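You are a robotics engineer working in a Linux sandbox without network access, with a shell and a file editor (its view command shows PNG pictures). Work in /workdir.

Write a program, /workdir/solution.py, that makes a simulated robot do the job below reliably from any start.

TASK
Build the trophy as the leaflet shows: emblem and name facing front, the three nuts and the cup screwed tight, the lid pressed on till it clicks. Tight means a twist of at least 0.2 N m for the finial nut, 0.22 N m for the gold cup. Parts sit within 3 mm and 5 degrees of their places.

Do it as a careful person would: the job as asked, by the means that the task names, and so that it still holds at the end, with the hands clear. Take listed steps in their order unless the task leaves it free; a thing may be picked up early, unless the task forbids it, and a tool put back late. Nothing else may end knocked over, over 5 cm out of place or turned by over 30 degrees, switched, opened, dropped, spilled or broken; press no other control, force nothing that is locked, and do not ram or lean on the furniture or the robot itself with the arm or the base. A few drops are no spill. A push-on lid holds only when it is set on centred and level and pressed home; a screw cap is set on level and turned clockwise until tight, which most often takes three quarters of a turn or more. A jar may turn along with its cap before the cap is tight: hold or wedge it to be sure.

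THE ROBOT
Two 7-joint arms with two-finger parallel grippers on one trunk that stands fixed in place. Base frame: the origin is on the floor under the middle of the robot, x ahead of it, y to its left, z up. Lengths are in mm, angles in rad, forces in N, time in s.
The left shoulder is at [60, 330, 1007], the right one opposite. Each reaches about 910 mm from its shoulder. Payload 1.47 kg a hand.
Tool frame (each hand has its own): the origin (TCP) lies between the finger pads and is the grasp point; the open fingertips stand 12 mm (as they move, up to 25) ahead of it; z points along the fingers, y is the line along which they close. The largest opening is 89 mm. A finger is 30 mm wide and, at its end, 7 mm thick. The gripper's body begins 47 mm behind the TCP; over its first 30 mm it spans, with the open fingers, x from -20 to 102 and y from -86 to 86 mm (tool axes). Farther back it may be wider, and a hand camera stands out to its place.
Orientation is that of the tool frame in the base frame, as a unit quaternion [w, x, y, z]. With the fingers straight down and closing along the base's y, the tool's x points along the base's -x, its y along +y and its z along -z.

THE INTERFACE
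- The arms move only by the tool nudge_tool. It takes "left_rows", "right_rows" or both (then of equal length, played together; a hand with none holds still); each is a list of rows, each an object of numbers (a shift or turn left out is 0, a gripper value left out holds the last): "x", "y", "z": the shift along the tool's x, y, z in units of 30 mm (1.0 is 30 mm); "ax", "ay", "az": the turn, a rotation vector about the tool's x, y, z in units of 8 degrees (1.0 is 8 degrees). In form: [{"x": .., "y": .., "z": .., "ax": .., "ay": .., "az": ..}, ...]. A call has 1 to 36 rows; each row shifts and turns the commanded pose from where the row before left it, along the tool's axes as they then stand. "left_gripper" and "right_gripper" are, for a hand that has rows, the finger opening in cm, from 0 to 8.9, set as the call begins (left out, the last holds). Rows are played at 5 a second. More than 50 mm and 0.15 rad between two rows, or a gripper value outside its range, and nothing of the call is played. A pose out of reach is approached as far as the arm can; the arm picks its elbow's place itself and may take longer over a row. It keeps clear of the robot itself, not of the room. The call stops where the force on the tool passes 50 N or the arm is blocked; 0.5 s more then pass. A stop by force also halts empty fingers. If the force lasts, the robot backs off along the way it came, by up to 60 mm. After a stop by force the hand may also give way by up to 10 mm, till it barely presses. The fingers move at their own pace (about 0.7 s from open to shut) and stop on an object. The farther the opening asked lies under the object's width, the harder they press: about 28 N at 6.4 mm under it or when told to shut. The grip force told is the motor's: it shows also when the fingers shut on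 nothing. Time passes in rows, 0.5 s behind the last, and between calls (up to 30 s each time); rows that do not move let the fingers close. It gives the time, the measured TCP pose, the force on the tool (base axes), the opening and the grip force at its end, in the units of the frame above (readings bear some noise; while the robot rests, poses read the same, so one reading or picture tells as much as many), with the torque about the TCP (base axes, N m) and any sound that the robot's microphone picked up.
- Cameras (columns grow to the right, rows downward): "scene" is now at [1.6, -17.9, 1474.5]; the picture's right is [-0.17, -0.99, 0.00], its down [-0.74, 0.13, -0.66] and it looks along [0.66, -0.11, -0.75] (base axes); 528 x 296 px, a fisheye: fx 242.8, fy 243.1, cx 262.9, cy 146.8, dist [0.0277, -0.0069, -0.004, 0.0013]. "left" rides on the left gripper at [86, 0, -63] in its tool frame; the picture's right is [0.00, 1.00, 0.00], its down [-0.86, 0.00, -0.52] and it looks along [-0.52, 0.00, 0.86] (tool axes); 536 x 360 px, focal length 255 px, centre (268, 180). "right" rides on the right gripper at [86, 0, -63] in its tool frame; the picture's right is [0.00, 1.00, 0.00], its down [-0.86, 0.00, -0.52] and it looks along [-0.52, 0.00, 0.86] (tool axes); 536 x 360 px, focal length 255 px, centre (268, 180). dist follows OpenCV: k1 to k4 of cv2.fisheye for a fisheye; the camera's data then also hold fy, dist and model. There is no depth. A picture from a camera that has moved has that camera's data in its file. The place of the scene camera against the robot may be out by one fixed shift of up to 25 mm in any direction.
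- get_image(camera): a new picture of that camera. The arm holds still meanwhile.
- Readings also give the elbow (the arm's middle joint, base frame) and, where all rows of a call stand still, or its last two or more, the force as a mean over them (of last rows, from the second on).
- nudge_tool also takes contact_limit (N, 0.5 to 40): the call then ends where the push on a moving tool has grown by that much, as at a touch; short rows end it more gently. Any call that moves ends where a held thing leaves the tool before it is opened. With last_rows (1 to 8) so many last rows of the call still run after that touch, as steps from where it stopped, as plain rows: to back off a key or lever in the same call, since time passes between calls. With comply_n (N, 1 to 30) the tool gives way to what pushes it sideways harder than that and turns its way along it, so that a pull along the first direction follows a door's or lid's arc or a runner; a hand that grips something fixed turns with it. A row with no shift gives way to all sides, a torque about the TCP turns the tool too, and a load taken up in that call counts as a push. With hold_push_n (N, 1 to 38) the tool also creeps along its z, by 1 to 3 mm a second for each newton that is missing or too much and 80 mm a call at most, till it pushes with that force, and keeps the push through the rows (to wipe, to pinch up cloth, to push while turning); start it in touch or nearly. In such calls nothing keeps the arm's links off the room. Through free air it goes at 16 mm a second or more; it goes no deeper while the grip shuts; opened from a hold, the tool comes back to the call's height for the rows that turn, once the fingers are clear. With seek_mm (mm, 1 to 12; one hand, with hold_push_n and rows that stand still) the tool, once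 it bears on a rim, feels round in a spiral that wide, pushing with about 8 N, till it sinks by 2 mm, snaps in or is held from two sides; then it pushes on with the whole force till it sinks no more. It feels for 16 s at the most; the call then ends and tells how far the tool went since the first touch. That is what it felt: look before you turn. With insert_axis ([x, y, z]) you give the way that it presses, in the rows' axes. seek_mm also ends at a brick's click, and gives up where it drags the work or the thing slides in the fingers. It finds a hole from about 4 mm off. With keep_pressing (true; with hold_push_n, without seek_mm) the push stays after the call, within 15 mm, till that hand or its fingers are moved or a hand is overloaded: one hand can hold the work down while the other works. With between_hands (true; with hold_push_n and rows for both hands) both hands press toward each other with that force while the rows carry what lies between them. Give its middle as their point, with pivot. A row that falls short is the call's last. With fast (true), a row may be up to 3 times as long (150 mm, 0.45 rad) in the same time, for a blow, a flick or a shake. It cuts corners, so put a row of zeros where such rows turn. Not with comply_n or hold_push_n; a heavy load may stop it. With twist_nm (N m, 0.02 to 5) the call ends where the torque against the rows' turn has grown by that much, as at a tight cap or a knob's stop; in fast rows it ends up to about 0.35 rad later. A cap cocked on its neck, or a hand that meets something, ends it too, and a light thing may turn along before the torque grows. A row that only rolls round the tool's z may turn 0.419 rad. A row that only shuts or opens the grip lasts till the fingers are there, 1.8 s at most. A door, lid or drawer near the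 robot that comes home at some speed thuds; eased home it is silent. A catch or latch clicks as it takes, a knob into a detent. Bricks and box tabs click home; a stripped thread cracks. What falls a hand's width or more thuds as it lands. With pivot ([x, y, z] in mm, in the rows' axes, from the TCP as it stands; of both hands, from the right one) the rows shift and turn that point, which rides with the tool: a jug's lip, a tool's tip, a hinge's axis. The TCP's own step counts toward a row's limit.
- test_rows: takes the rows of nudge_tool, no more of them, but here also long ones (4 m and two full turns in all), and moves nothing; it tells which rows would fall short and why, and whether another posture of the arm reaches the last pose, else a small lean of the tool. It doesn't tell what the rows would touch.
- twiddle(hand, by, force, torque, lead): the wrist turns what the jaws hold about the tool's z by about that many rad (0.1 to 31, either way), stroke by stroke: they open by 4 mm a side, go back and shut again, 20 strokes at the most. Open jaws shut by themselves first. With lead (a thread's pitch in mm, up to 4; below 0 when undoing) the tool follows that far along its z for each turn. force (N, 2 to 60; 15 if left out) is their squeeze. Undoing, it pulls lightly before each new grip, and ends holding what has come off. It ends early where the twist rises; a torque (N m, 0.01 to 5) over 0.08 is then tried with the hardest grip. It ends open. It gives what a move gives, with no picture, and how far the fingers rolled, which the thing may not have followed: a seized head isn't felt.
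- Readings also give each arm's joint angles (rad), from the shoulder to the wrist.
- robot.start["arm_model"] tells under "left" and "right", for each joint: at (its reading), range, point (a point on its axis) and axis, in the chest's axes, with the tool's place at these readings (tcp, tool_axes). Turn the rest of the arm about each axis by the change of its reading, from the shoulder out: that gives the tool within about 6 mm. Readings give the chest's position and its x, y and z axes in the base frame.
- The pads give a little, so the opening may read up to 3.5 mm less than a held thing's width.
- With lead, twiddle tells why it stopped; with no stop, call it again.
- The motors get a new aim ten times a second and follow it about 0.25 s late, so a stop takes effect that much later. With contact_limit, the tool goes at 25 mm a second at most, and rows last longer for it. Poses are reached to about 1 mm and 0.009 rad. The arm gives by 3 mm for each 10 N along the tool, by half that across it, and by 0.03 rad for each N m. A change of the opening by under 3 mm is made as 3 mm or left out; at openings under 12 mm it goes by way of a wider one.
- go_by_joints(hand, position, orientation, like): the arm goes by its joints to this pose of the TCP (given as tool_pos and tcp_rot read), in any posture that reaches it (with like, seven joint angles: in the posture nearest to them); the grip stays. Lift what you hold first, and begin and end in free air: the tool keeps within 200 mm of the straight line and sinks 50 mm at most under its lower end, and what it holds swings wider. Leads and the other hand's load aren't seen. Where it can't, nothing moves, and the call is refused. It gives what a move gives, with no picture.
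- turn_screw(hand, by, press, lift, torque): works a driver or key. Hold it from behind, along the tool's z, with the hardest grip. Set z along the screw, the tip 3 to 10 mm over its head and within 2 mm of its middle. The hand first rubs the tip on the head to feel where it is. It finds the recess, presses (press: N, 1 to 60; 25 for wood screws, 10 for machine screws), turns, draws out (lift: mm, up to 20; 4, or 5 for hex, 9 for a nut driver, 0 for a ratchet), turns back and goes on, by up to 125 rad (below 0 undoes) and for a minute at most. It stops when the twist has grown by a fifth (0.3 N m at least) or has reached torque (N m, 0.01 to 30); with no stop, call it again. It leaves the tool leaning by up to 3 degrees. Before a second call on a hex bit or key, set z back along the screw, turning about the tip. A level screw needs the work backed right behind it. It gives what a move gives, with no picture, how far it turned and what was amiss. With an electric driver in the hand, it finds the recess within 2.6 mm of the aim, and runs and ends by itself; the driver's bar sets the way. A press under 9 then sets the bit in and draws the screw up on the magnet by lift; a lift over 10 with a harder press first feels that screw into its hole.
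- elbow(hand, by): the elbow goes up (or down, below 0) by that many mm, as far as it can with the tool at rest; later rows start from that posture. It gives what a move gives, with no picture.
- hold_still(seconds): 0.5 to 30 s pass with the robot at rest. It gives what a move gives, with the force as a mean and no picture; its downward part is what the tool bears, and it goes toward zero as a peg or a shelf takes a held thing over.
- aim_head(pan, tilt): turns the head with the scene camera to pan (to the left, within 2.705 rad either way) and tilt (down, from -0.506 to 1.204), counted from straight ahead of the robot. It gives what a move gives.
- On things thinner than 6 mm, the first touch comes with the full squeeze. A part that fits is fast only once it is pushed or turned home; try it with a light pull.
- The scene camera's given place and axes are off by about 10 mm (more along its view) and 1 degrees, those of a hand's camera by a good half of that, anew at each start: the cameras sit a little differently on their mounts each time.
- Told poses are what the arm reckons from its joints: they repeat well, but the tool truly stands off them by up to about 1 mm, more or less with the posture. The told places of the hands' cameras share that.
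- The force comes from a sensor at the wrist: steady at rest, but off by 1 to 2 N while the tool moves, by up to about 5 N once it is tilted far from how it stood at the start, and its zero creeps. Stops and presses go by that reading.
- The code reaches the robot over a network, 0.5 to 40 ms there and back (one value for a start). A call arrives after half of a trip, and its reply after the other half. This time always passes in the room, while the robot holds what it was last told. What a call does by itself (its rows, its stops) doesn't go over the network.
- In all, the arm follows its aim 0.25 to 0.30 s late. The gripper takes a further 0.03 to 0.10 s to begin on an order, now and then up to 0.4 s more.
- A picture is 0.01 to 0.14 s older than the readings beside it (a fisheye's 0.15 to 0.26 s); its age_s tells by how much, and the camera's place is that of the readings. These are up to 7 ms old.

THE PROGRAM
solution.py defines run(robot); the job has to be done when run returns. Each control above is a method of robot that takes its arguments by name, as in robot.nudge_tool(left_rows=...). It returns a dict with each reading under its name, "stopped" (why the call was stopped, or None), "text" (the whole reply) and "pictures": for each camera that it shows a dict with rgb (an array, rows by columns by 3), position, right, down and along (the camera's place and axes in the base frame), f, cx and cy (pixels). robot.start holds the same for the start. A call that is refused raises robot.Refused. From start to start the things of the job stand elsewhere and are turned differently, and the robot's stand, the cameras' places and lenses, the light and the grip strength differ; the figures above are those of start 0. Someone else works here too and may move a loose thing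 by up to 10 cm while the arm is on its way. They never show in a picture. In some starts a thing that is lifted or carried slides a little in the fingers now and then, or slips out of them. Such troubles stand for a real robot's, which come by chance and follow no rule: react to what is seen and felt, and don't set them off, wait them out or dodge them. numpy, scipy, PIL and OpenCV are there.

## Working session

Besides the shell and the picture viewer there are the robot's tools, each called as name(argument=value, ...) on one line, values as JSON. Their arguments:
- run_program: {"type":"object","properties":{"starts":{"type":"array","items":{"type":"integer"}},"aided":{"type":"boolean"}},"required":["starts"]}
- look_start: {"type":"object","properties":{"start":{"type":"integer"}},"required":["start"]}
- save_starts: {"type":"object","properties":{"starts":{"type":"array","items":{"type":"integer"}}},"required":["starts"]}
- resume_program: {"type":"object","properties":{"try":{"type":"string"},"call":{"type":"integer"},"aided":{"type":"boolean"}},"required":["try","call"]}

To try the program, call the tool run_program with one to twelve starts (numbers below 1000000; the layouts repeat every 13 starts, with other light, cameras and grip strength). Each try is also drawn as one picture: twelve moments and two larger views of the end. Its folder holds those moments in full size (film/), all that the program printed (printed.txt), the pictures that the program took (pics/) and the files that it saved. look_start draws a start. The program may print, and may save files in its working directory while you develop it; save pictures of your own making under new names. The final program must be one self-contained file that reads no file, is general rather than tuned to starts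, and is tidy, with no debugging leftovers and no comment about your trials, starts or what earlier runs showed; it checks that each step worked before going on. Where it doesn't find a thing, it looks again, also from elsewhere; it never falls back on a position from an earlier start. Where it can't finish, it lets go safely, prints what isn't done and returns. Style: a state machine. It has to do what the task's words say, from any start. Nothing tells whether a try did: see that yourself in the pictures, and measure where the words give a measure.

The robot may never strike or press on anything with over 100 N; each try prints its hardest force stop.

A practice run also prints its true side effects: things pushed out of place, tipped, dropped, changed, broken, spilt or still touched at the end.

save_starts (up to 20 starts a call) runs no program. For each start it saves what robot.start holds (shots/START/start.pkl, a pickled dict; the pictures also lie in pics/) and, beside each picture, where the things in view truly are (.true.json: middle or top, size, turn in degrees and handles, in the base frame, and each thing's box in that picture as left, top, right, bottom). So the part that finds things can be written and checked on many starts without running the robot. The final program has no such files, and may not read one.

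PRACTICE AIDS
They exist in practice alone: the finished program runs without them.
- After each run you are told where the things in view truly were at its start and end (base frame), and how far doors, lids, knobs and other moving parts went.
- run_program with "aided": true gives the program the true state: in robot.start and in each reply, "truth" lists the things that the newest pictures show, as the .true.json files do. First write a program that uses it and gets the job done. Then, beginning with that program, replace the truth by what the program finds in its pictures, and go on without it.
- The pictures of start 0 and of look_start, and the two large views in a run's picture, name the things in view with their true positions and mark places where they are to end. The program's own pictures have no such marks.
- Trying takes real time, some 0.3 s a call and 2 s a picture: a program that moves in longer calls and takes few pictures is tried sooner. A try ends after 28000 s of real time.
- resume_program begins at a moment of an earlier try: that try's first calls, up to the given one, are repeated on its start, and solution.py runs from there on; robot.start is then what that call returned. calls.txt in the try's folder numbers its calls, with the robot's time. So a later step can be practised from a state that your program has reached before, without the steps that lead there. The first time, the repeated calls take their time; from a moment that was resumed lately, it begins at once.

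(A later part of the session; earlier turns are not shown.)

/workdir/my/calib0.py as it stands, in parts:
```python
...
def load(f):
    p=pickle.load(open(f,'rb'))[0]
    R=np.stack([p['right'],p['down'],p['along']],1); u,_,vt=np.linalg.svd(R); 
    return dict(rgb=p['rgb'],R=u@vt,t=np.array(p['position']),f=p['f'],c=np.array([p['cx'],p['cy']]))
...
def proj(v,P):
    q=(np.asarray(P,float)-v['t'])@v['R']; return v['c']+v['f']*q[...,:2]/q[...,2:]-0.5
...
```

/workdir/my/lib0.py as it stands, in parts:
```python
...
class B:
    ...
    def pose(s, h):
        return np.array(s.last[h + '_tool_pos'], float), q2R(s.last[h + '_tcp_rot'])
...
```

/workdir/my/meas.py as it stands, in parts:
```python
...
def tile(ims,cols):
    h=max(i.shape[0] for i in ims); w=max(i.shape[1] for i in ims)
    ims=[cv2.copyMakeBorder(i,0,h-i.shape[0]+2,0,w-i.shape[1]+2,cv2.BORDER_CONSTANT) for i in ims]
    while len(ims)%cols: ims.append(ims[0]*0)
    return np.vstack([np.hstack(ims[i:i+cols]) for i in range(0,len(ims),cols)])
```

View /workdir/my/v.png

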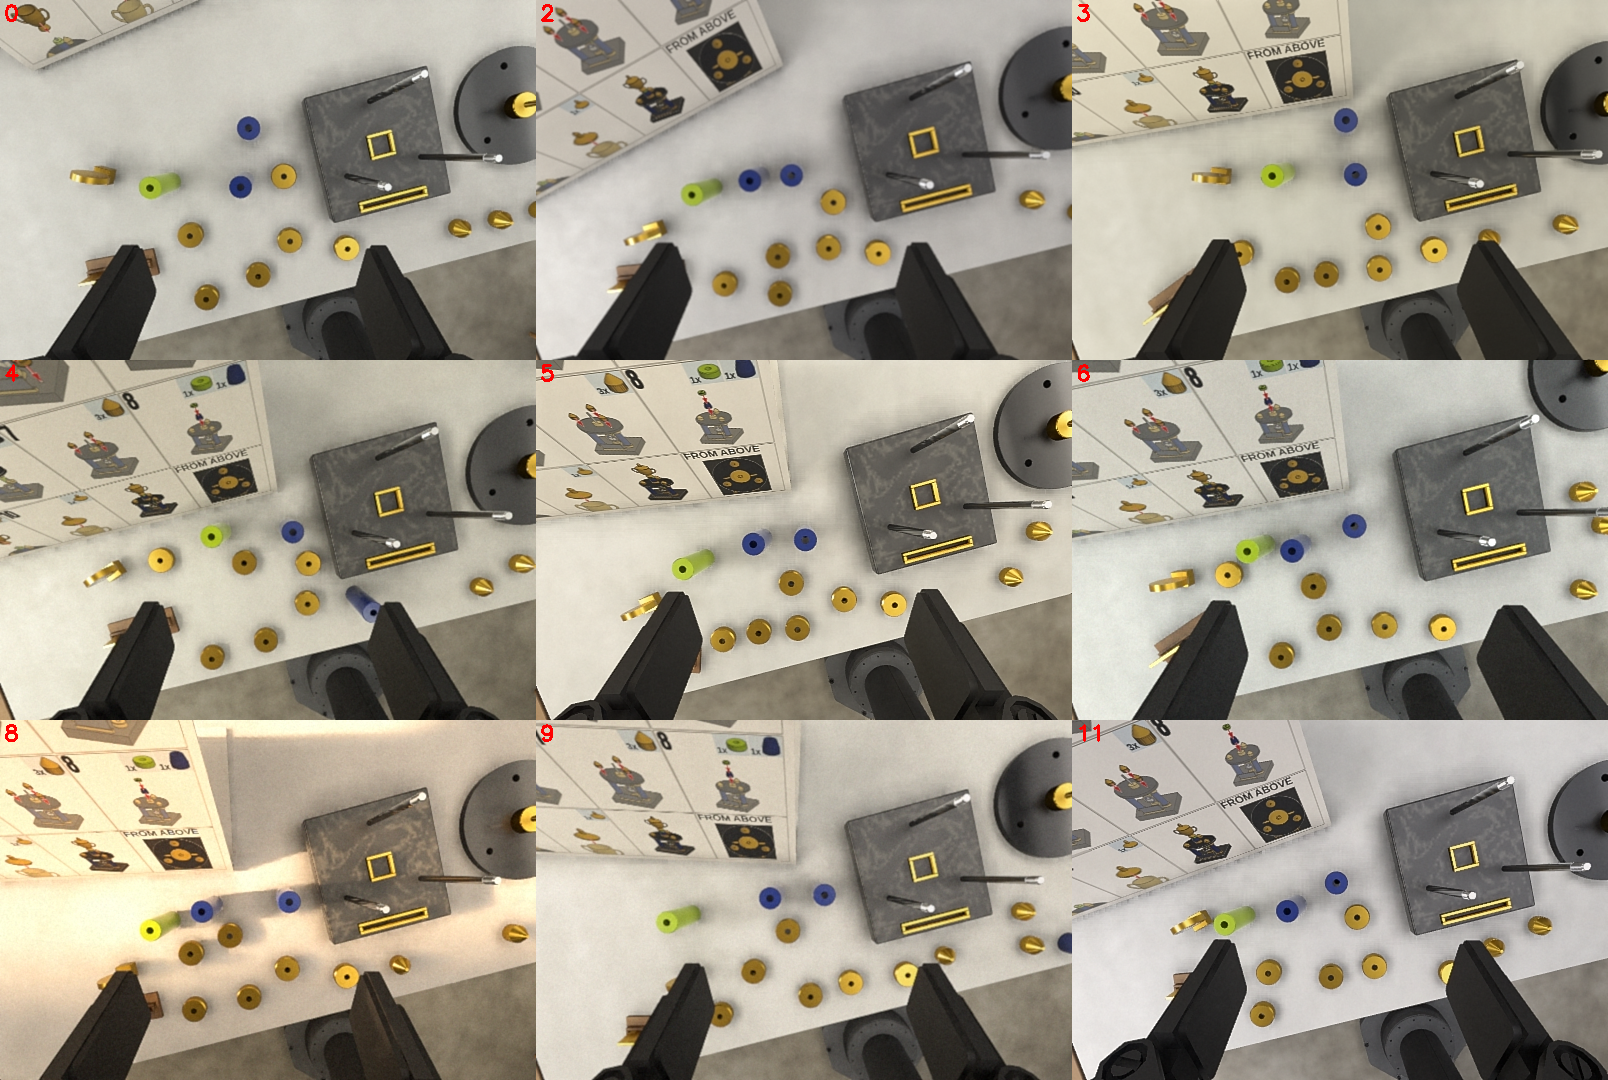

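View /workdir/my/v2.png

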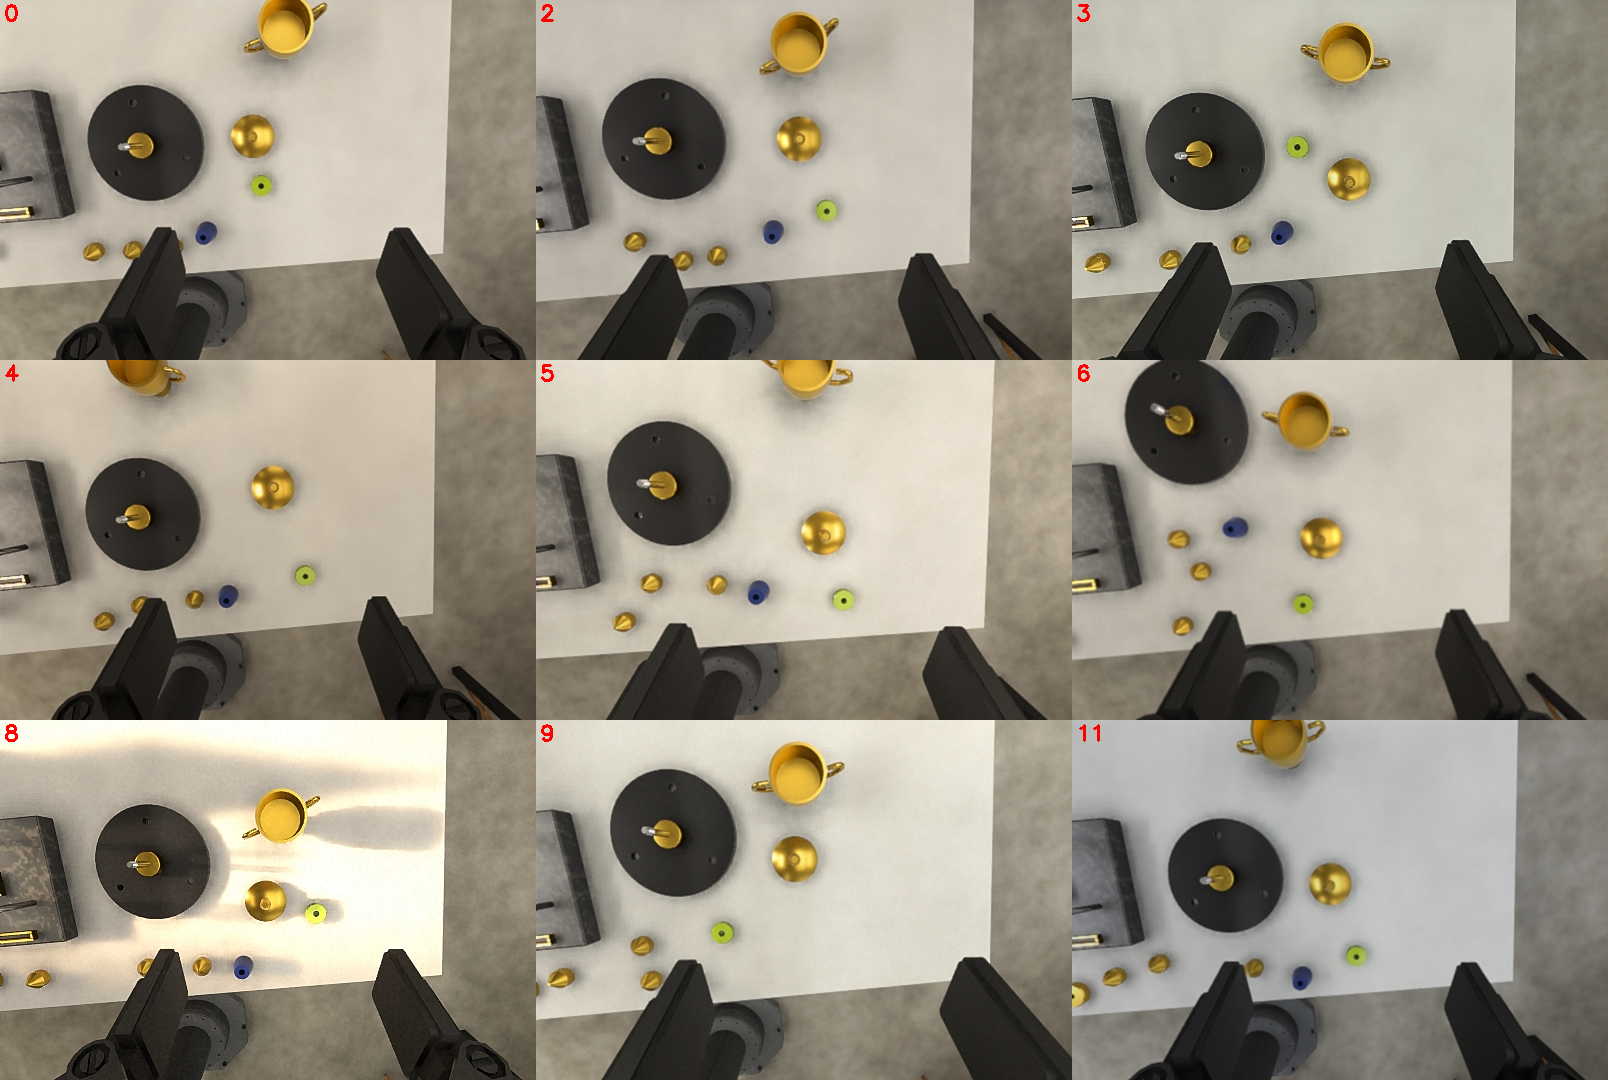

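```bash
cd /workdir; python3 - <<'E'
import pickle,numpy as np,glob,json
for s in [0,1,2,3,4,5,6,8,9,11]:
    seen={}
    for f in sorted(glob.glob(f'runs/010_start{s}/[lr]0*.pkl')):
        p,t,r=pickle.load(open(f,'rb'))
        for o in t or []:
            seen[(o['name'],tuple(o.get('middle',o.get('top'))))]=o
    if s==0:
        for k,o in seen.items(): print({a:b for a,b in o.items() if a!='box'})
    print(s,p['f'],[ (k[0][:8],k[1]) for k in seen if 'leaf' in k[0] or 'base' in k[0] or 'sheet' in k[0]], len(seen))
E
```

```text
0 254.8 [] 0
1 254.8 [] 0
2 254.8 [] 0
3 254.8 [] 0
4 254.8 [] 0
5 254.8 [] 0
6 254.8 [] 0
8 254.8 [] 0
9 254.8 [] 0
11 254.8 [] 0
```

```bash
cd /workdir; cat > my/seg.py <<'E'
import pickle,numpy as np,cv2,sys
def channels(rgb):
    im=rgb.astype(np.float32); top=im.max(2); low=im.min(2)
    pale=(top-low<0.25*top)&(top<250)&(top>0.6*np.percentile(top,80))
    white=np.median(im[pale],0) if pale.sum()>500 else np.ones(3)
    im=im*(white.mean()/white).astype(np.float32)
    return im,white
def label(im):
    s=cv2.GaussianBlur(im,(0,0),0.7); r,g,b=s[...,0],s[...,1],s[...,2]
    y=((r+g)/2-b)/(s.max(2)+20)
    L=np.zeros(r.shape,np.uint8)
    L[(y>0.25)&(g-b>0.56*(r-b))]=1
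    L[(y>0.25)&(g-b>1.1*(r-b))]=2
    L[y<-0.17]=3
    return L,y
if __name__=='__main__':
    ims=[]
    for s,n in [(1,'r01'),(8,'l00'),(8,'r00'),(1,'l00'),(6,'l05'),(5,'l02')]:
        p=pickle.load(open(f'runs/010_start{s}/{n}.pkl','rb'))[0]
        im,w=channels(p['rgb']); L,y=label(im); print(w)
        ims+=[np.clip(im,0,255).astype(np.uint8)[...,::-1],np.array([[0,0,0],[0,200,255],[0,255,0],[255,80,0]],np.uint8)[L],cv2.cvtColor(np.clip(128+y*160,0,255).astype(np.uint8),cv2.COLOR_GRAY2BGR)]
    cv2.imwrite('my/v.png',np.vstack([np.hstack(ims[i:i+3]) for i in range(0,18,3)]))
E
python3 my/seg.py
```

```text
[211. 208. 199.]
[190. 173. 152.]
[196. 186. 168.]
[228. 229. 227.]
[187. 188. 180.]
[222. 213. 191.]
```

View /workdir/my/v.png

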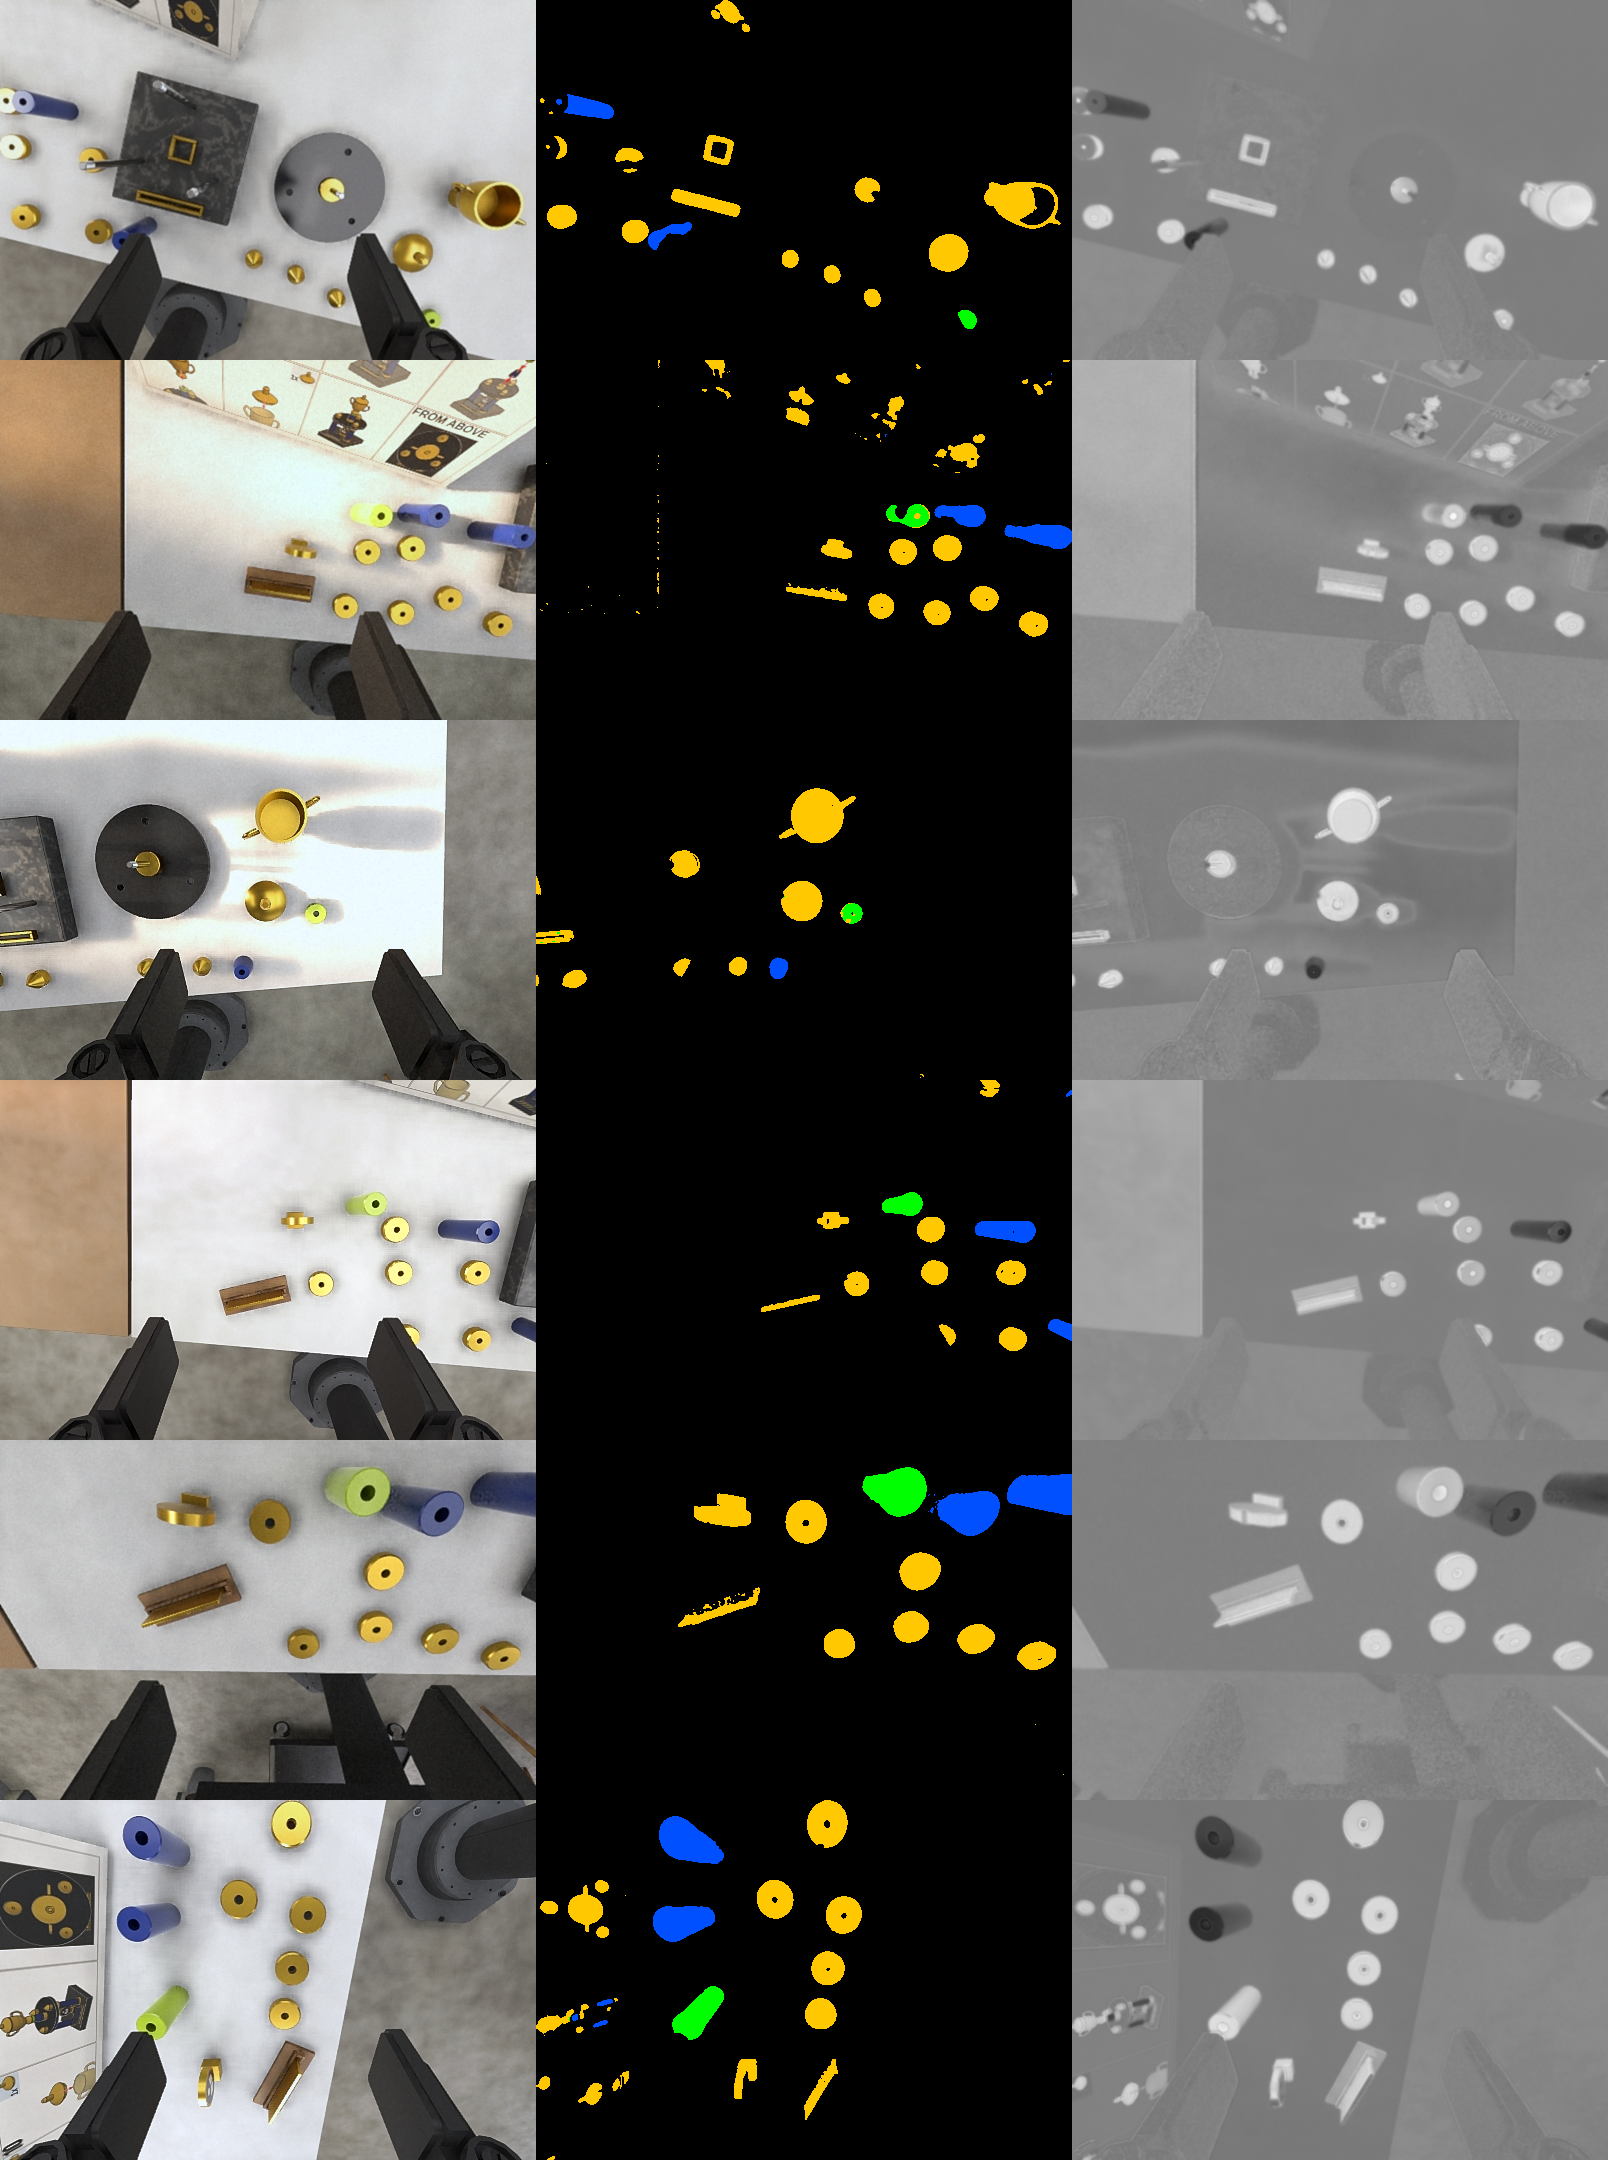

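```bash
cd /workdir; python3 - <<'E'
import cv2,numpy as np
ims=[]
for s in range(13):
    im=cv2.imread(f'shots/{s}/pics/000_scene.png')[10:190,80:350]
    im=cv2.resize(im,None,fx=1.5,fy=1.5,interpolation=cv2.INTER_CUBIC); cv2.putText(im,str(s),(4,20),0,0.7,(0,0,255),2); ims.append(im)
ims+= [ims[0]*0]*3
cv2.imwrite('my/v.png',np.vstack([np.hstack(ims[i:i+4]) for i in range(0,16,4)]))
E
cd my; python3 - <<'E'
from calib0 import *
# leaflet plane from feature matches between survey views (told poses)
for s in [0,1,2,3,4,5,6,8,9,11]:
    V=[load(f'../runs/010_start{s}/l{i:02d}.pkl') for i in (0,1,4)]
    sift=cv2.SIFT_create(contrastThreshold=0.02); K=[sift.detectAndCompute(cv2.resize(cv2.cvtColor(v['rgb'],cv2.COLOR_RGB2GRAY),None,fx=2,fy=2),None) for v in V]
    P=[]
    for a,b in ((0,1),(0,2),(1,2)):
        for m,n in cv2.BFMatcher().knnMatch(K[a][1],K[b][1],k=2):
            if m.distance>0.75*n.distance: continue
            A=np.zeros((3,3));B=np.zeros(3);rays=[]
            for v,uv in ((V[a],K[a][0][m.queryIdx].pt),(V[b],K[b][0][m.trainIdx].pt)):
                d=v['R']@np.r_[((np.array(uv)+.5)/2-v['c'])/v['f'],1]; d/=np.linalg.norm(d); M=np.eye(3)-np.outer(d,d); A+=M;B+=M@v['t'];rays.append((M,v['t']))
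            X=np.linalg.solve(A,B)
            if np.linalg.norm(rays[0][0]@(X-rays[0][1]))<2 and X[0]>820 and X[2]>765: P.append(X)
    P=np.array(P)
    if len(P)<8: print(s,len(P)); continue
    A=np.c_[np.ones(len(P)),P[:,1]-200,P[:,2]-740]
    r=least_squares(lambda c:A@c-P[:,0],np.linalg.lstsq(A,P[:,0],rcond=None)[0],loss='cauchy',f_scale=2)
    print(s,len(P),'x at y=200: %.0f yaw %.0f lean %.0f'%(r.x[0],np.degrees(np.arctan(r.x[1])),np.degrees(np.arctan(r.x[2]/np.hypot(1,r.x[1])))),np.round(np.median(abs(r.fun)),1),P.min(0).round(),P.max(0).round())
E
```

```text
0 18 x at y=200: 890 yaw 24 lean 25 4.2 [821.  17. 765.] [992. 358. 803.]
1 36 x at y=200: 938 yaw 13 lean -17 12.5 [856.  18. 765.] [977. 340. 953.]
2 47 x at y=200: 868 yaw -13 lean 30 0.6 [822. 159. 766.] [929. 489. 877.]
3 44 x at y=200: 835 yaw 6 lean 31 1.2 [834. 137. 766.] [908. 445. 894.]
4 22 x at y=200: 833 yaw 1 lean 5 3.5 [820. 134. 777.] [881. 408. 977.]
5 31 x at y=200: 833 yaw 5 lean 9 6.6 [824. 162. 765.] [ 915.  397. 1275.]
6 23 x at y=200: 787 yaw 6 lean 29 1.1 [820. 154. 770.] [876. 455. 879.]
8 36 x at y=200: 785 yaw 12 lean 30 1.4 [824. 155. 765.] [889. 509. 876.]
9 26 x at y=200: 812 yaw 16 lean 28 1.2 [826. 147. 768.] [893. 370. 950.]
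11 42 x at y=200: 830 yaw -5 lean 31 2.2 [829.  26. 765.] [916. 428. 896.]
```

View /workdir/my/v.png

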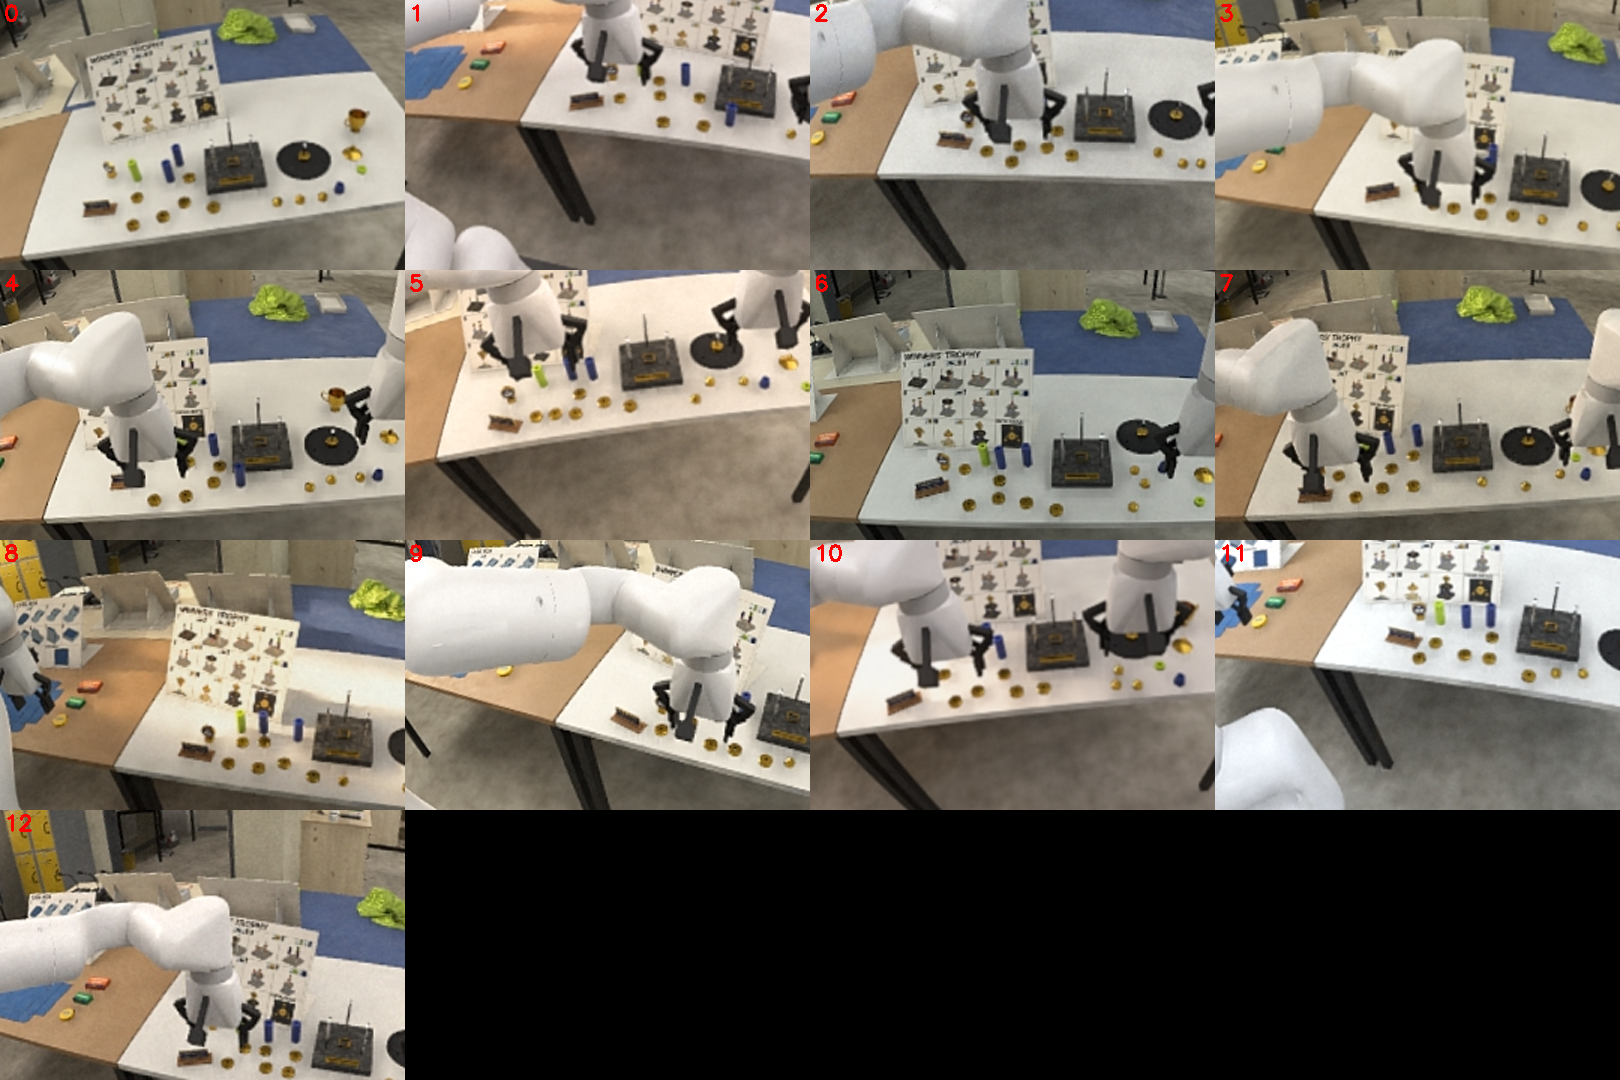

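```bash
cd /workdir/my; python3 - <<'E'
from meas import *
c=(745.2,-25.7)
ims=[]
for V in (L,R):
  for i,v in enumerate(V):
    uv=proj(v,np.array([745,-25,770.]))
    if 60<uv[0]<476 and 40<uv[1]<300:
        im=v['rgb'][...,::-1].copy(); im=(255*(im/255.)**0.7).astype(np.uint8); cv2.putText(im,('L' if V is L else 'R')+str(i),(4,20),0,0.7,(0,0,255),2); ims.append(im)
print(len(ims))
cv2.imwrite('v.png',tile(ims[:9],3))
E
```

```text
6
```

View /workdir/my/v.png

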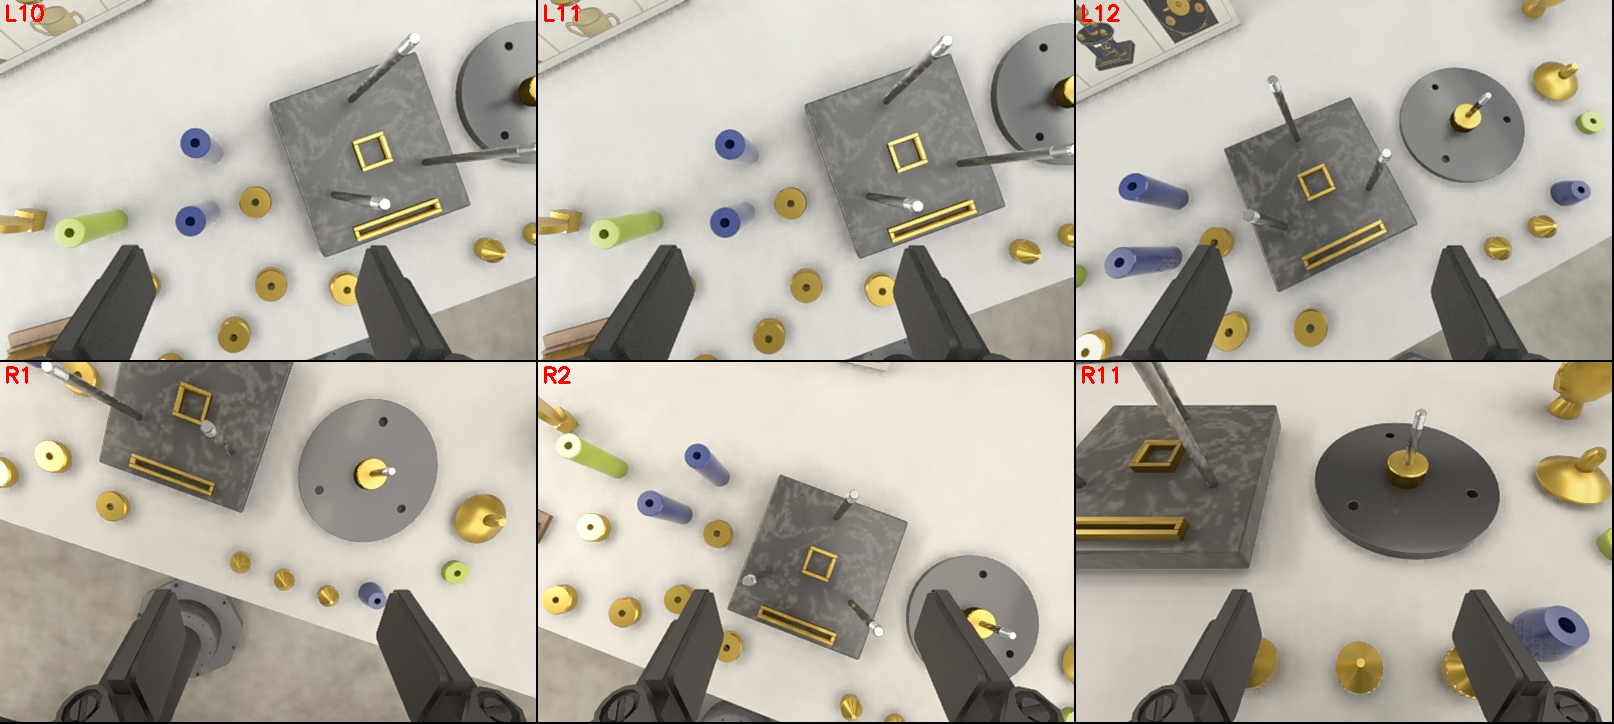

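```bash
mkdir -p /workdir/src && cd /workdir/src && cat > a_geom.py <<'E'
import itertools
import math

import cv2
import numpy as np
from scipy import ndimage
from scipy.spatial.transform import Rotation

X, Y, Z = np.eye(3)


# ---------------------------------------------------------------- geometry

def turn(axis, degrees):
    return Rotation.from_rotvec(np.radians(degrees) * np.asarray(axis, float)).as_matrix()


def rotvec(R):
    return Rotation.from_matrix(R).as_rotvec()


def wrap(degrees, period=360):
    return (degrees + period / 2) % period - period / 2


def bearing(v):
    return math.degrees(math.atan2(v[1], v[0]))


def flat(v):
    return math.hypot(v[0], v[1])


class Pose:
    """A rigid frame: origin p (mm) and axes R. Calling it maps local points outward."""

    def __init__(self, p=(0, 0, 0), R=np.eye(3)):
        self.p, self.R = np.array(p, float), np.array(R, float)

    def __call__(self, points):
        return np.asarray(points, float) @ self.R.T + self.p

    def __matmul__(self, other):
        return Pose(self(other.p), self.R @ other.R)

    @property
    def inverse(self):
        return Pose(-self.p @ self.R, self.R.T)

    @property
    def yaw(self):
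        return bearing(self.R[:, 0])

    @property
    def lean(self):
        return math.degrees(math.acos(np.clip(self.R[2, 2], -1, 1)))

    def shifted(self, by):
        return Pose(self.p + by, self.R)

    def twisted(self, shift, spin, about):
        """Moved by a shift and a rotation vector about a point."""
        Q = Rotation.from_rotvec(spin).as_matrix()
        return Pose(about + Q @ (self.p - about) + shift, Q @ self.R)


def upright(p, yaw=0):
    return Pose(p, turn(Z, yaw))


def lathe(*profile, at=(0, 0, 0), sides=40):
    """Points of a solid of revolution, from (radius, height) pairs."""
    a = np.linspace(0, 2 * np.pi, sides, endpoint=False)
    return np.vstack([np.c_[r * np.cos(a), r * np.sin(a), np.full(sides, float(z))] for r, z in profile]) + at


def box(xs, ys, zs):
    return np.array(list(itertools.product(xs, ys, zs)), float)
E
cat > c_vision.py <<'E'


# ---------------------------------------------------------------- vision

def fingertip(opening):
    """How far the fingertips stand ahead of the TCP: they swing on a parallel linkage."""
    return math.sqrt(55 ** 2 - (opening / 2 - 9) ** 2) - 30


class Mount:
    """The correction to a hand camera's told place, in the camera's own axes."""

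    def __init__(self):
        self.pose, self.known = Pose(), False


class View:
    """A hand camera's picture, with the channels in which the parts' edges show."""

    def __init__(self, picture, mount, tool, opening):
        u, _, vt = np.linalg.svd(np.c_[picture['right'], picture['down'], picture['along']])
        self.told, self.mount = Pose(picture['position'], u @ vt), mount
        self.f, self.centre = picture['f'], np.array([picture['cx'], picture['cy']]) - 0.5
        self.tool, self.opening = tool, opening

        rgb = picture['rgb'].astype(np.float32)
        high, low = rgb.max(2), rgb.min(2)
        table = (high - low < 0.25 * high) & (high < 250) & (high > 0.6 * np.percentile(high, 80))
        white = np.median(rgb[table], 0) if table.sum() > 500 else np.full(3, 200, np.float32)
        rgb = cv2.GaussianBlur(rgb * (200 / white), (0, 0), 0.6)
        r, g, b = rgb.transpose(2, 0, 1)
        light = rgb.max(2)
        yellow = (r + g) / 2 - b
        warmth = yellow / (light + 20)
        green = g - b > 1.08 * (r - b)
        self.masks = {'gold': (warmth > 0.22) & ~green & (g - b > 0.53 * (r - b)),
                      'green': (warmth > 0.22) & green,
                      'blue': warmth < -0.15,
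                      'dark': (light < 130) & (abs(warmth) < 0.15)}
        self.masks['warm'] = (warmth > 0.22) & ~green
        chroma = yellow / np.sqrt(200 * (light + 20))
        self.channels = {'gold': chroma, 'green': chroma, 'blue': -chroma, 'dark': -np.sqrt(light / 200)}
        self.size = light.shape

    @property
    def camera(self):
        return self.told @ self.mount.pose

    def project(self, points):
        local = self.camera.inverse(points)
        return self.centre + self.f * local[..., :2] / np.maximum(local[..., 2:], 5)

    def on_level(self, pixel, z):
        """Where a pixel's ray meets the height z."""
        camera = self.camera
        ray = camera.R @ np.append((np.asarray(pixel) - self.centre) / self.f, 1)
        return camera.p + ray * (z - camera.p[2]) / min(ray[2], -0.05)

    def draw(self, solids):
        """The pixels that these convex point sets cover."""
        image = np.zeros(self.size, np.uint8)
        for points in solids:
            hull = cv2.convexHull(np.round(self.project(points) * 16).astype(np.int32))
            cv2.fillConvexPoly(image, hull, 1, shift=4)
        return image > 0

    def fingers(self):
        """The pixels that the fingers may cover."""
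        m, half, tip = (1 if self.mount.known else 6), self.opening / 2, fingertip(self.opening)
        return self.draw(self.tool(np.vstack([box((-16 - m, 16 + m), (s * (half - m), s * (half + 8 + m)), [tip + m]),
                                              box((-16 - m, 16 + m), (s * (half - m), s * (half + 20 + m)), [-45])]))
                         for s in (1, -1))

    def sample(self, image, pixels):
        return ndimage.map_coordinates(image, [pixels[..., 1], pixels[..., 0]], order=1, mode='nearest')

    def contains(self, pixels, margin=3):
        return ((pixels > margin) & (pixels < np.array(self.size[::-1]) - 1 - margin)).all(-1)


class Edges:
    """A thing's outline in one view, each point matched to the nearest edge of its colour."""

    def __init__(self, view, thing, hidden, span):
        shape = thing.shape
        pieces = shape.solids + shape.holes
        hulls = [self.hull(view, thing.pose(points)) for _, points in pieces]
        eye = thing.pose.inverse(view.camera.p)
        found = []
        for i, (tint, points) in enumerate(pieces):
            is_hole = i >= len(shape.solids)
            if tint is None or (is_hole and (eye[2] - points[0, 2]) * (points[0, 2] - 0.1) < 0):
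                continue
            local, normals = self.along(points, *hulls[i])
            pixels = view.project(thing.pose(local))
            seen = view.contains(pixels) & (view.sample(hidden, pixels) < 0.1)
            for j, (other, solid) in enumerate(shape.solids):
                covers = solid[:, 2].max() > points[:, 2].max() + 1 or (other == tint and not is_hole)
                if j != i and covers:
                    seen &= ~self.inside(hulls[j][1], pixels, 1.5 if other != tint else 0.5)
            offsets, strength = self.search(view, view.channels[tint], pixels[seen], normals[seen],
                                            min(span, 4) if is_hole else span)
            found.append((local[seen], normals[seen], pixels[seen] + offsets[:, None] * normals[seen],
                          offsets, strength, np.full(seen.sum(), is_hole)))
        self.local, self.normals, self.pixels, self.offsets, self.strength, self.of_hole = map(np.concatenate, zip(*found))
        self.weights = np.clip((self.strength - 0.015) / 0.03, 0, 1)

    @staticmethod
    def hull(view, points):
        pixels = view.project(points)
        order = cv2.convexHull(pixels.astype(np.float32), returnPoints=False, clockwise=False)[:, 0]
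        return order, pixels[order]

    @staticmethod
    def along(points, order, corners):
        """Evenly spaced points on a hull, with their outward normals in the picture."""
        sides = np.roll(corners, -1, 0) - corners
        lengths = np.linalg.norm(sides, axis=1) + 1e-9
        ends = np.cumsum(lengths)
        at = np.linspace(0, ends[-1], int(np.clip(ends[-1] / 2, 12, 160)), endpoint=False)
        k = np.searchsorted(ends, at, side='right')
        share = (1 - (ends[k] - at) / lengths[k])[:, None]
        local = points[order[k]] * (1 - share) + points[np.roll(order, -1)[k]] * share
        return local, sides[k][:, ::-1] * (1, -1) / lengths[k, None]

    @staticmethod
    def inside(corners, pixels, margin):
        sides = np.roll(corners, -1, 0) - corners
        normals = sides[:, ::-1] * (1, -1) / (np.linalg.norm(sides, axis=1)[:, None] + 1e-9)
        return (pixels @ normals.T - (corners * normals).sum(1)).max(1) < margin

    @staticmethod
    def search(view, channel, pixels, normals, span):
        """The steepest fall of the channel along each normal, to a fraction of a pixel."""
        steps = np.arange(-span - 1.5, span + 1.6, 0.5)
        profile = view.sample(channel, pixels[:, None] + normals[:, None] * steps[:, None])
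        fall = ndimage.gaussian_filter1d((profile[:, :-2] - profile[:, 2:]), 1, axis=1)
        steps, rows = steps[1:-1], np.arange(len(pixels))
        k = (fall / (1 + (steps / (1.5 * span)) ** 2))[:, 1:-1].argmax(1) + 1
        a, b, c = fall[rows, k - 1], fall[rows, k], fall[rows, k + 1]
        peak = (b >= a) & (b >= c)
        return steps[k] + 0.25 * (a - c) / np.minimum(a - 2 * b + c, -1e-6) * peak, b * peak

    def agreement(self):
        """The share of the visible outline that lies on an edge, and how many points are visible."""
        outer = ~self.of_hole
        return ((abs(self.offsets) < 1.3) & (self.weights > 0.3) & outer).sum() / max(outer.sum(), 1), outer.sum()


def freedom(x=0, y=0, z=0, rx=0, ry=0, rz=0, axes=np.eye(3)):
    """The motions that a fit may give a thing, each scaled by its likely size (mm, degrees)."""
    sizes = np.array([x, y, z, *np.radians([rx, ry, rz])])
    return (np.kron(np.eye(2), axes) * sizes)[:, sizes > 0]


def jacobian(view, points, normals, about):
    """Misfit of outline points across their edges, and its change with a twist about a point."""
    camera = view.camera
    q = camera.inverse(points)
    slope = np.c_[normals, -(normals * q[:, :2]).sum(1) / q[:, 2]] * (view.f / q[:, 2:]) @ camera.R.T
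    return np.c_[slope, np.cross(points - about, slope)]


def fit(views, things, freedoms, spans=(6, 3, 2, 2), covers=(), mount=None):
    """Moves the things (and a camera's mount, if given) till their outlines lie on the views' edges.

    Returns, for each thing, the share of its outline that matches and the number of points seen.
    """
    hidden = [cv2.dilate((v.fingers() | v.draw(covers)).astype(np.float32), np.ones((3, 3))) for v in views]
    starts = np.cumsum([0] + [f.shape[1] for f in freedoms])
    count = starts[-1] + (6 if mount else 0)
    mount_sizes = np.array([4, 4, 4, 0.012, 0.012, 0.012])
    moved = np.zeros(count)
    for span in (*spans, None):
        matches = [(view, i, Edges(view, thing, mask, span or 2)) for view, mask in zip(views, hidden)
                   for i, thing in enumerate(things) if view.contains(view.project(thing.middle), -60)]
        for _ in range(3 if span else 0):
            H, g = np.eye(count), moved.copy()
            for view, i, edges in matches:
                points = things[i].pose(edges.local)
                misfit = ((view.project(points) - edges.pixels) * edges.normals).sum(1)
                J = np.zeros((len(misfit), count))
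                J[:, starts[i]:starts[i + 1]] = jacobian(view, points, edges.normals, things[i].middle) @ freedoms[i]
                if mount:
                    camera = view.camera
                    J[:, -6:] = -jacobian(view, points, edges.normals, camera.p) @ np.kron(np.eye(2), camera.R) * mount_sizes
                w = edges.weights / (1 + (misfit / (0.3 * span)) ** 2)
                H += J.T @ (J * w[:, None])
                g += J.T @ (w * misfit)
            step = -np.linalg.solve(H, g)
            moved += step
            for i, thing in enumerate(things):
                twist = freedoms[i] @ step[starts[i]:starts[i + 1]]
                thing.pose = thing.pose.twisted(twist[:3], twist[3:], thing.middle)
            if mount:
                twist = step[-6:] * mount_sizes
                mount.pose = mount.pose @ Pose().twisted(twist[:3], twist[3:], np.zeros(3))
    tally = np.zeros((len(things), 2))
    for _, i, edges in matches:
        share, seen = edges.agreement()
        tally[i] += share * seen, seen
    return [(good / max(seen, 1), int(seen)) for good, seen in tally]
E
cat > /workdir/my/dims.py <<'E'
import sys,glob,pickle
exec(open('/workdir/src/a_geom.py').read()); exec(open('/workdir/src/c_vision.py').read())
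from scipy.optimize import least_squares
def q2R(q): return Rotation.from_quat([q[1],q[2],q[3],q[0]]).as_matrix()
def load(f,mount,h):
    p,t,r=pickle.load(open(f,'rb')); v=View(p,mount,Pose(r[h+'_tool_pos'],q2R(r[h+'_tcp_rot'])),r[h+'_width']); v.rgb=p['rgb']; return v
class Shape:
    def __init__(s,solids,holes=()): s.solids=list(solids); s.holes=list(holes); s.h=max(p[:,2].max() for _,p in solids)
class Thing:
    def __init__(s,shape,pose): s.shape=shape; s.pose=pose
    @property
    def middle(s): return s.pose(Z*s.shape.h/2)
def overlay(v,things,sc=3,crop=None):
    im=cv2.resize(v.rgb[...,::-1],None,fx=sc,fy=sc,interpolation=cv2.INTER_CUBIC); hid=v.fingers().astype(np.float32)
    for t in things:
        e=Edges(v,t,hid,2); P=v.project(t.pose(e.local))
        for p,o,w in zip(P,e.offsets,e.weights):
            cv2.circle(im,tuple(np.round((p+.5)*sc-.5).astype(int)),0 if sc<4 else 1,(0,0,255) if abs(o)<1.3 and w>.3 else (255,0,255),-1)
    if crop is not None:
        c=(v.project(crop[0])*sc).astype(int); im=cv2.getRectSubPix(im,(crop[1],crop[1]),(float(c[0]),float(c[1])))
    return im
ROD=[58*np.array([math.cos(a),math.sin(a),0]) for a in np.radians([0,120,240])]
def tube(t,d): return Shape([(t,lathe((d[0],0),(d[0],d[1])))],[('dark',lathe((d[2],d[1])))])
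M={'ring':(lambda d:tube('gold',d),[17.5,12,4.5]),'blue':(lambda d:tube('blue',d),[13,70,4.5]),'green':(lambda d:tube('green',d),[13,70,4.5]),'collar':(lambda d:tube('green',d),[14.5,10,4.5]),
 'nut':(lambda d:Shape([('gold',lathe((d[0],0),(d[0],d[1]),(d[2],d[3])))]),[13,11,2,26]),
 'stem':(lambda d:Shape([('blue',lathe((d[0],0),(d[0],d[1]),(d[2],d[3])))],[('dark',lathe((d[4],d[3])))]),[15,5,10.5,26,4.5]),
 'deck':(lambda d:Shape([('dark',lathe((d[0],0),(d[0],d[1]),sides=72)),('gold',lathe((d[2],d[1]),(d[2],d[3]))),(None,lathe((4,d[3]),(4,68)))],[('dark',lathe((d[4],d[1]),at=r*d[5]/58)) for r in ROD]),[79,8,16.5,22,4.5,58]),
 'base':(lambda d:Shape([('dark',box((-d[0],d[1]),(-d[2],d[2]),(d[3],d[4]))),('gold',box((-d[5],d[5]),(-d[5],d[5]),(d[4],d[6]))),('gold',box((-d[7]-d[8],-d[7]+d[8]),(-d[9],d[9]),(d[4],d[10])))]+[(None,lathe((4,29),(4,141),at=r)) for r in ROD]),[88,80,80,6,29,16,35.7,75,7.5,46,35.7]),
 'lid':(lambda d:Shape([('gold',lathe((d[0],d[1]),(d[0],d[2]),(d[3],d[4]))),('gold',lathe((d[5],d[4]),(d[5],d[6]),(d[7],d[8])))]),[30,5,8,10,18,7,32,2,37]),
 'medal':(lambda d:Shape([('gold',box((-d[0],d[0]),(-d[1],d[1]),(0,d[2]))),('gold',lathe((d[3],-d[4]),(d[3],d[5]))[:,[2,0,1]]+Z*d[6])]),[11,11,14,21,5,5,35]),
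 'cup':(lambda d:Shape([('gold',lathe((d[0],0),(d[1],d[2]))),('gold',lathe((d[3],d[4]),(d[5],d[6]),(d[7],d[8]),(d[9],d[10])))]+[('gold',box((-3,3),(s*28,s*52),(30,60))) for s in (1,-1)]),[15,8,18,14,18,26,30,30,48,30.5,66]),
}
if __name__=='__main__':
    ml,mr=Mount(),Mount()
    L=[load(f,ml,'left') for f in sorted(glob.glob('/workdir/runs/007_start0/l[0-9]*.pkl')+glob.glob('/workdir/runs/010_start0/l0*.pkl'))]
    R=[load(f,mr,'right') for f in sorted(glob.glob('/workdir/runs/007_start0/r[0-9]*.pkl')+glob.glob('/workdir/runs/010_start0/r0*.pkl'))]
    cal=pickle.load(open('/workdir/my/cal0.pkl','rb'))
    for m,k in ((ml,'l'),(mr,'r')): m.pose=Pose(cal[k][:3],Rotation.from_rotvec(cal[k][3:]).as_matrix()); m.known=True
    tr={}
    for f in glob.glob('/workdir/runs/007_start0/*.pkl'):
        for o in pickle.load(open(f,'rb'))[1] or []: tr[(o.get('name') or o.get('what'),tuple(o.get('middle',o.get('top',[]))))]=o
    for k,o in tr.items(): print({a:b for a,b in o.items() if a!='box'})
E
cd /workdir/my; python3 dims.py
```

```text
(no output)
```

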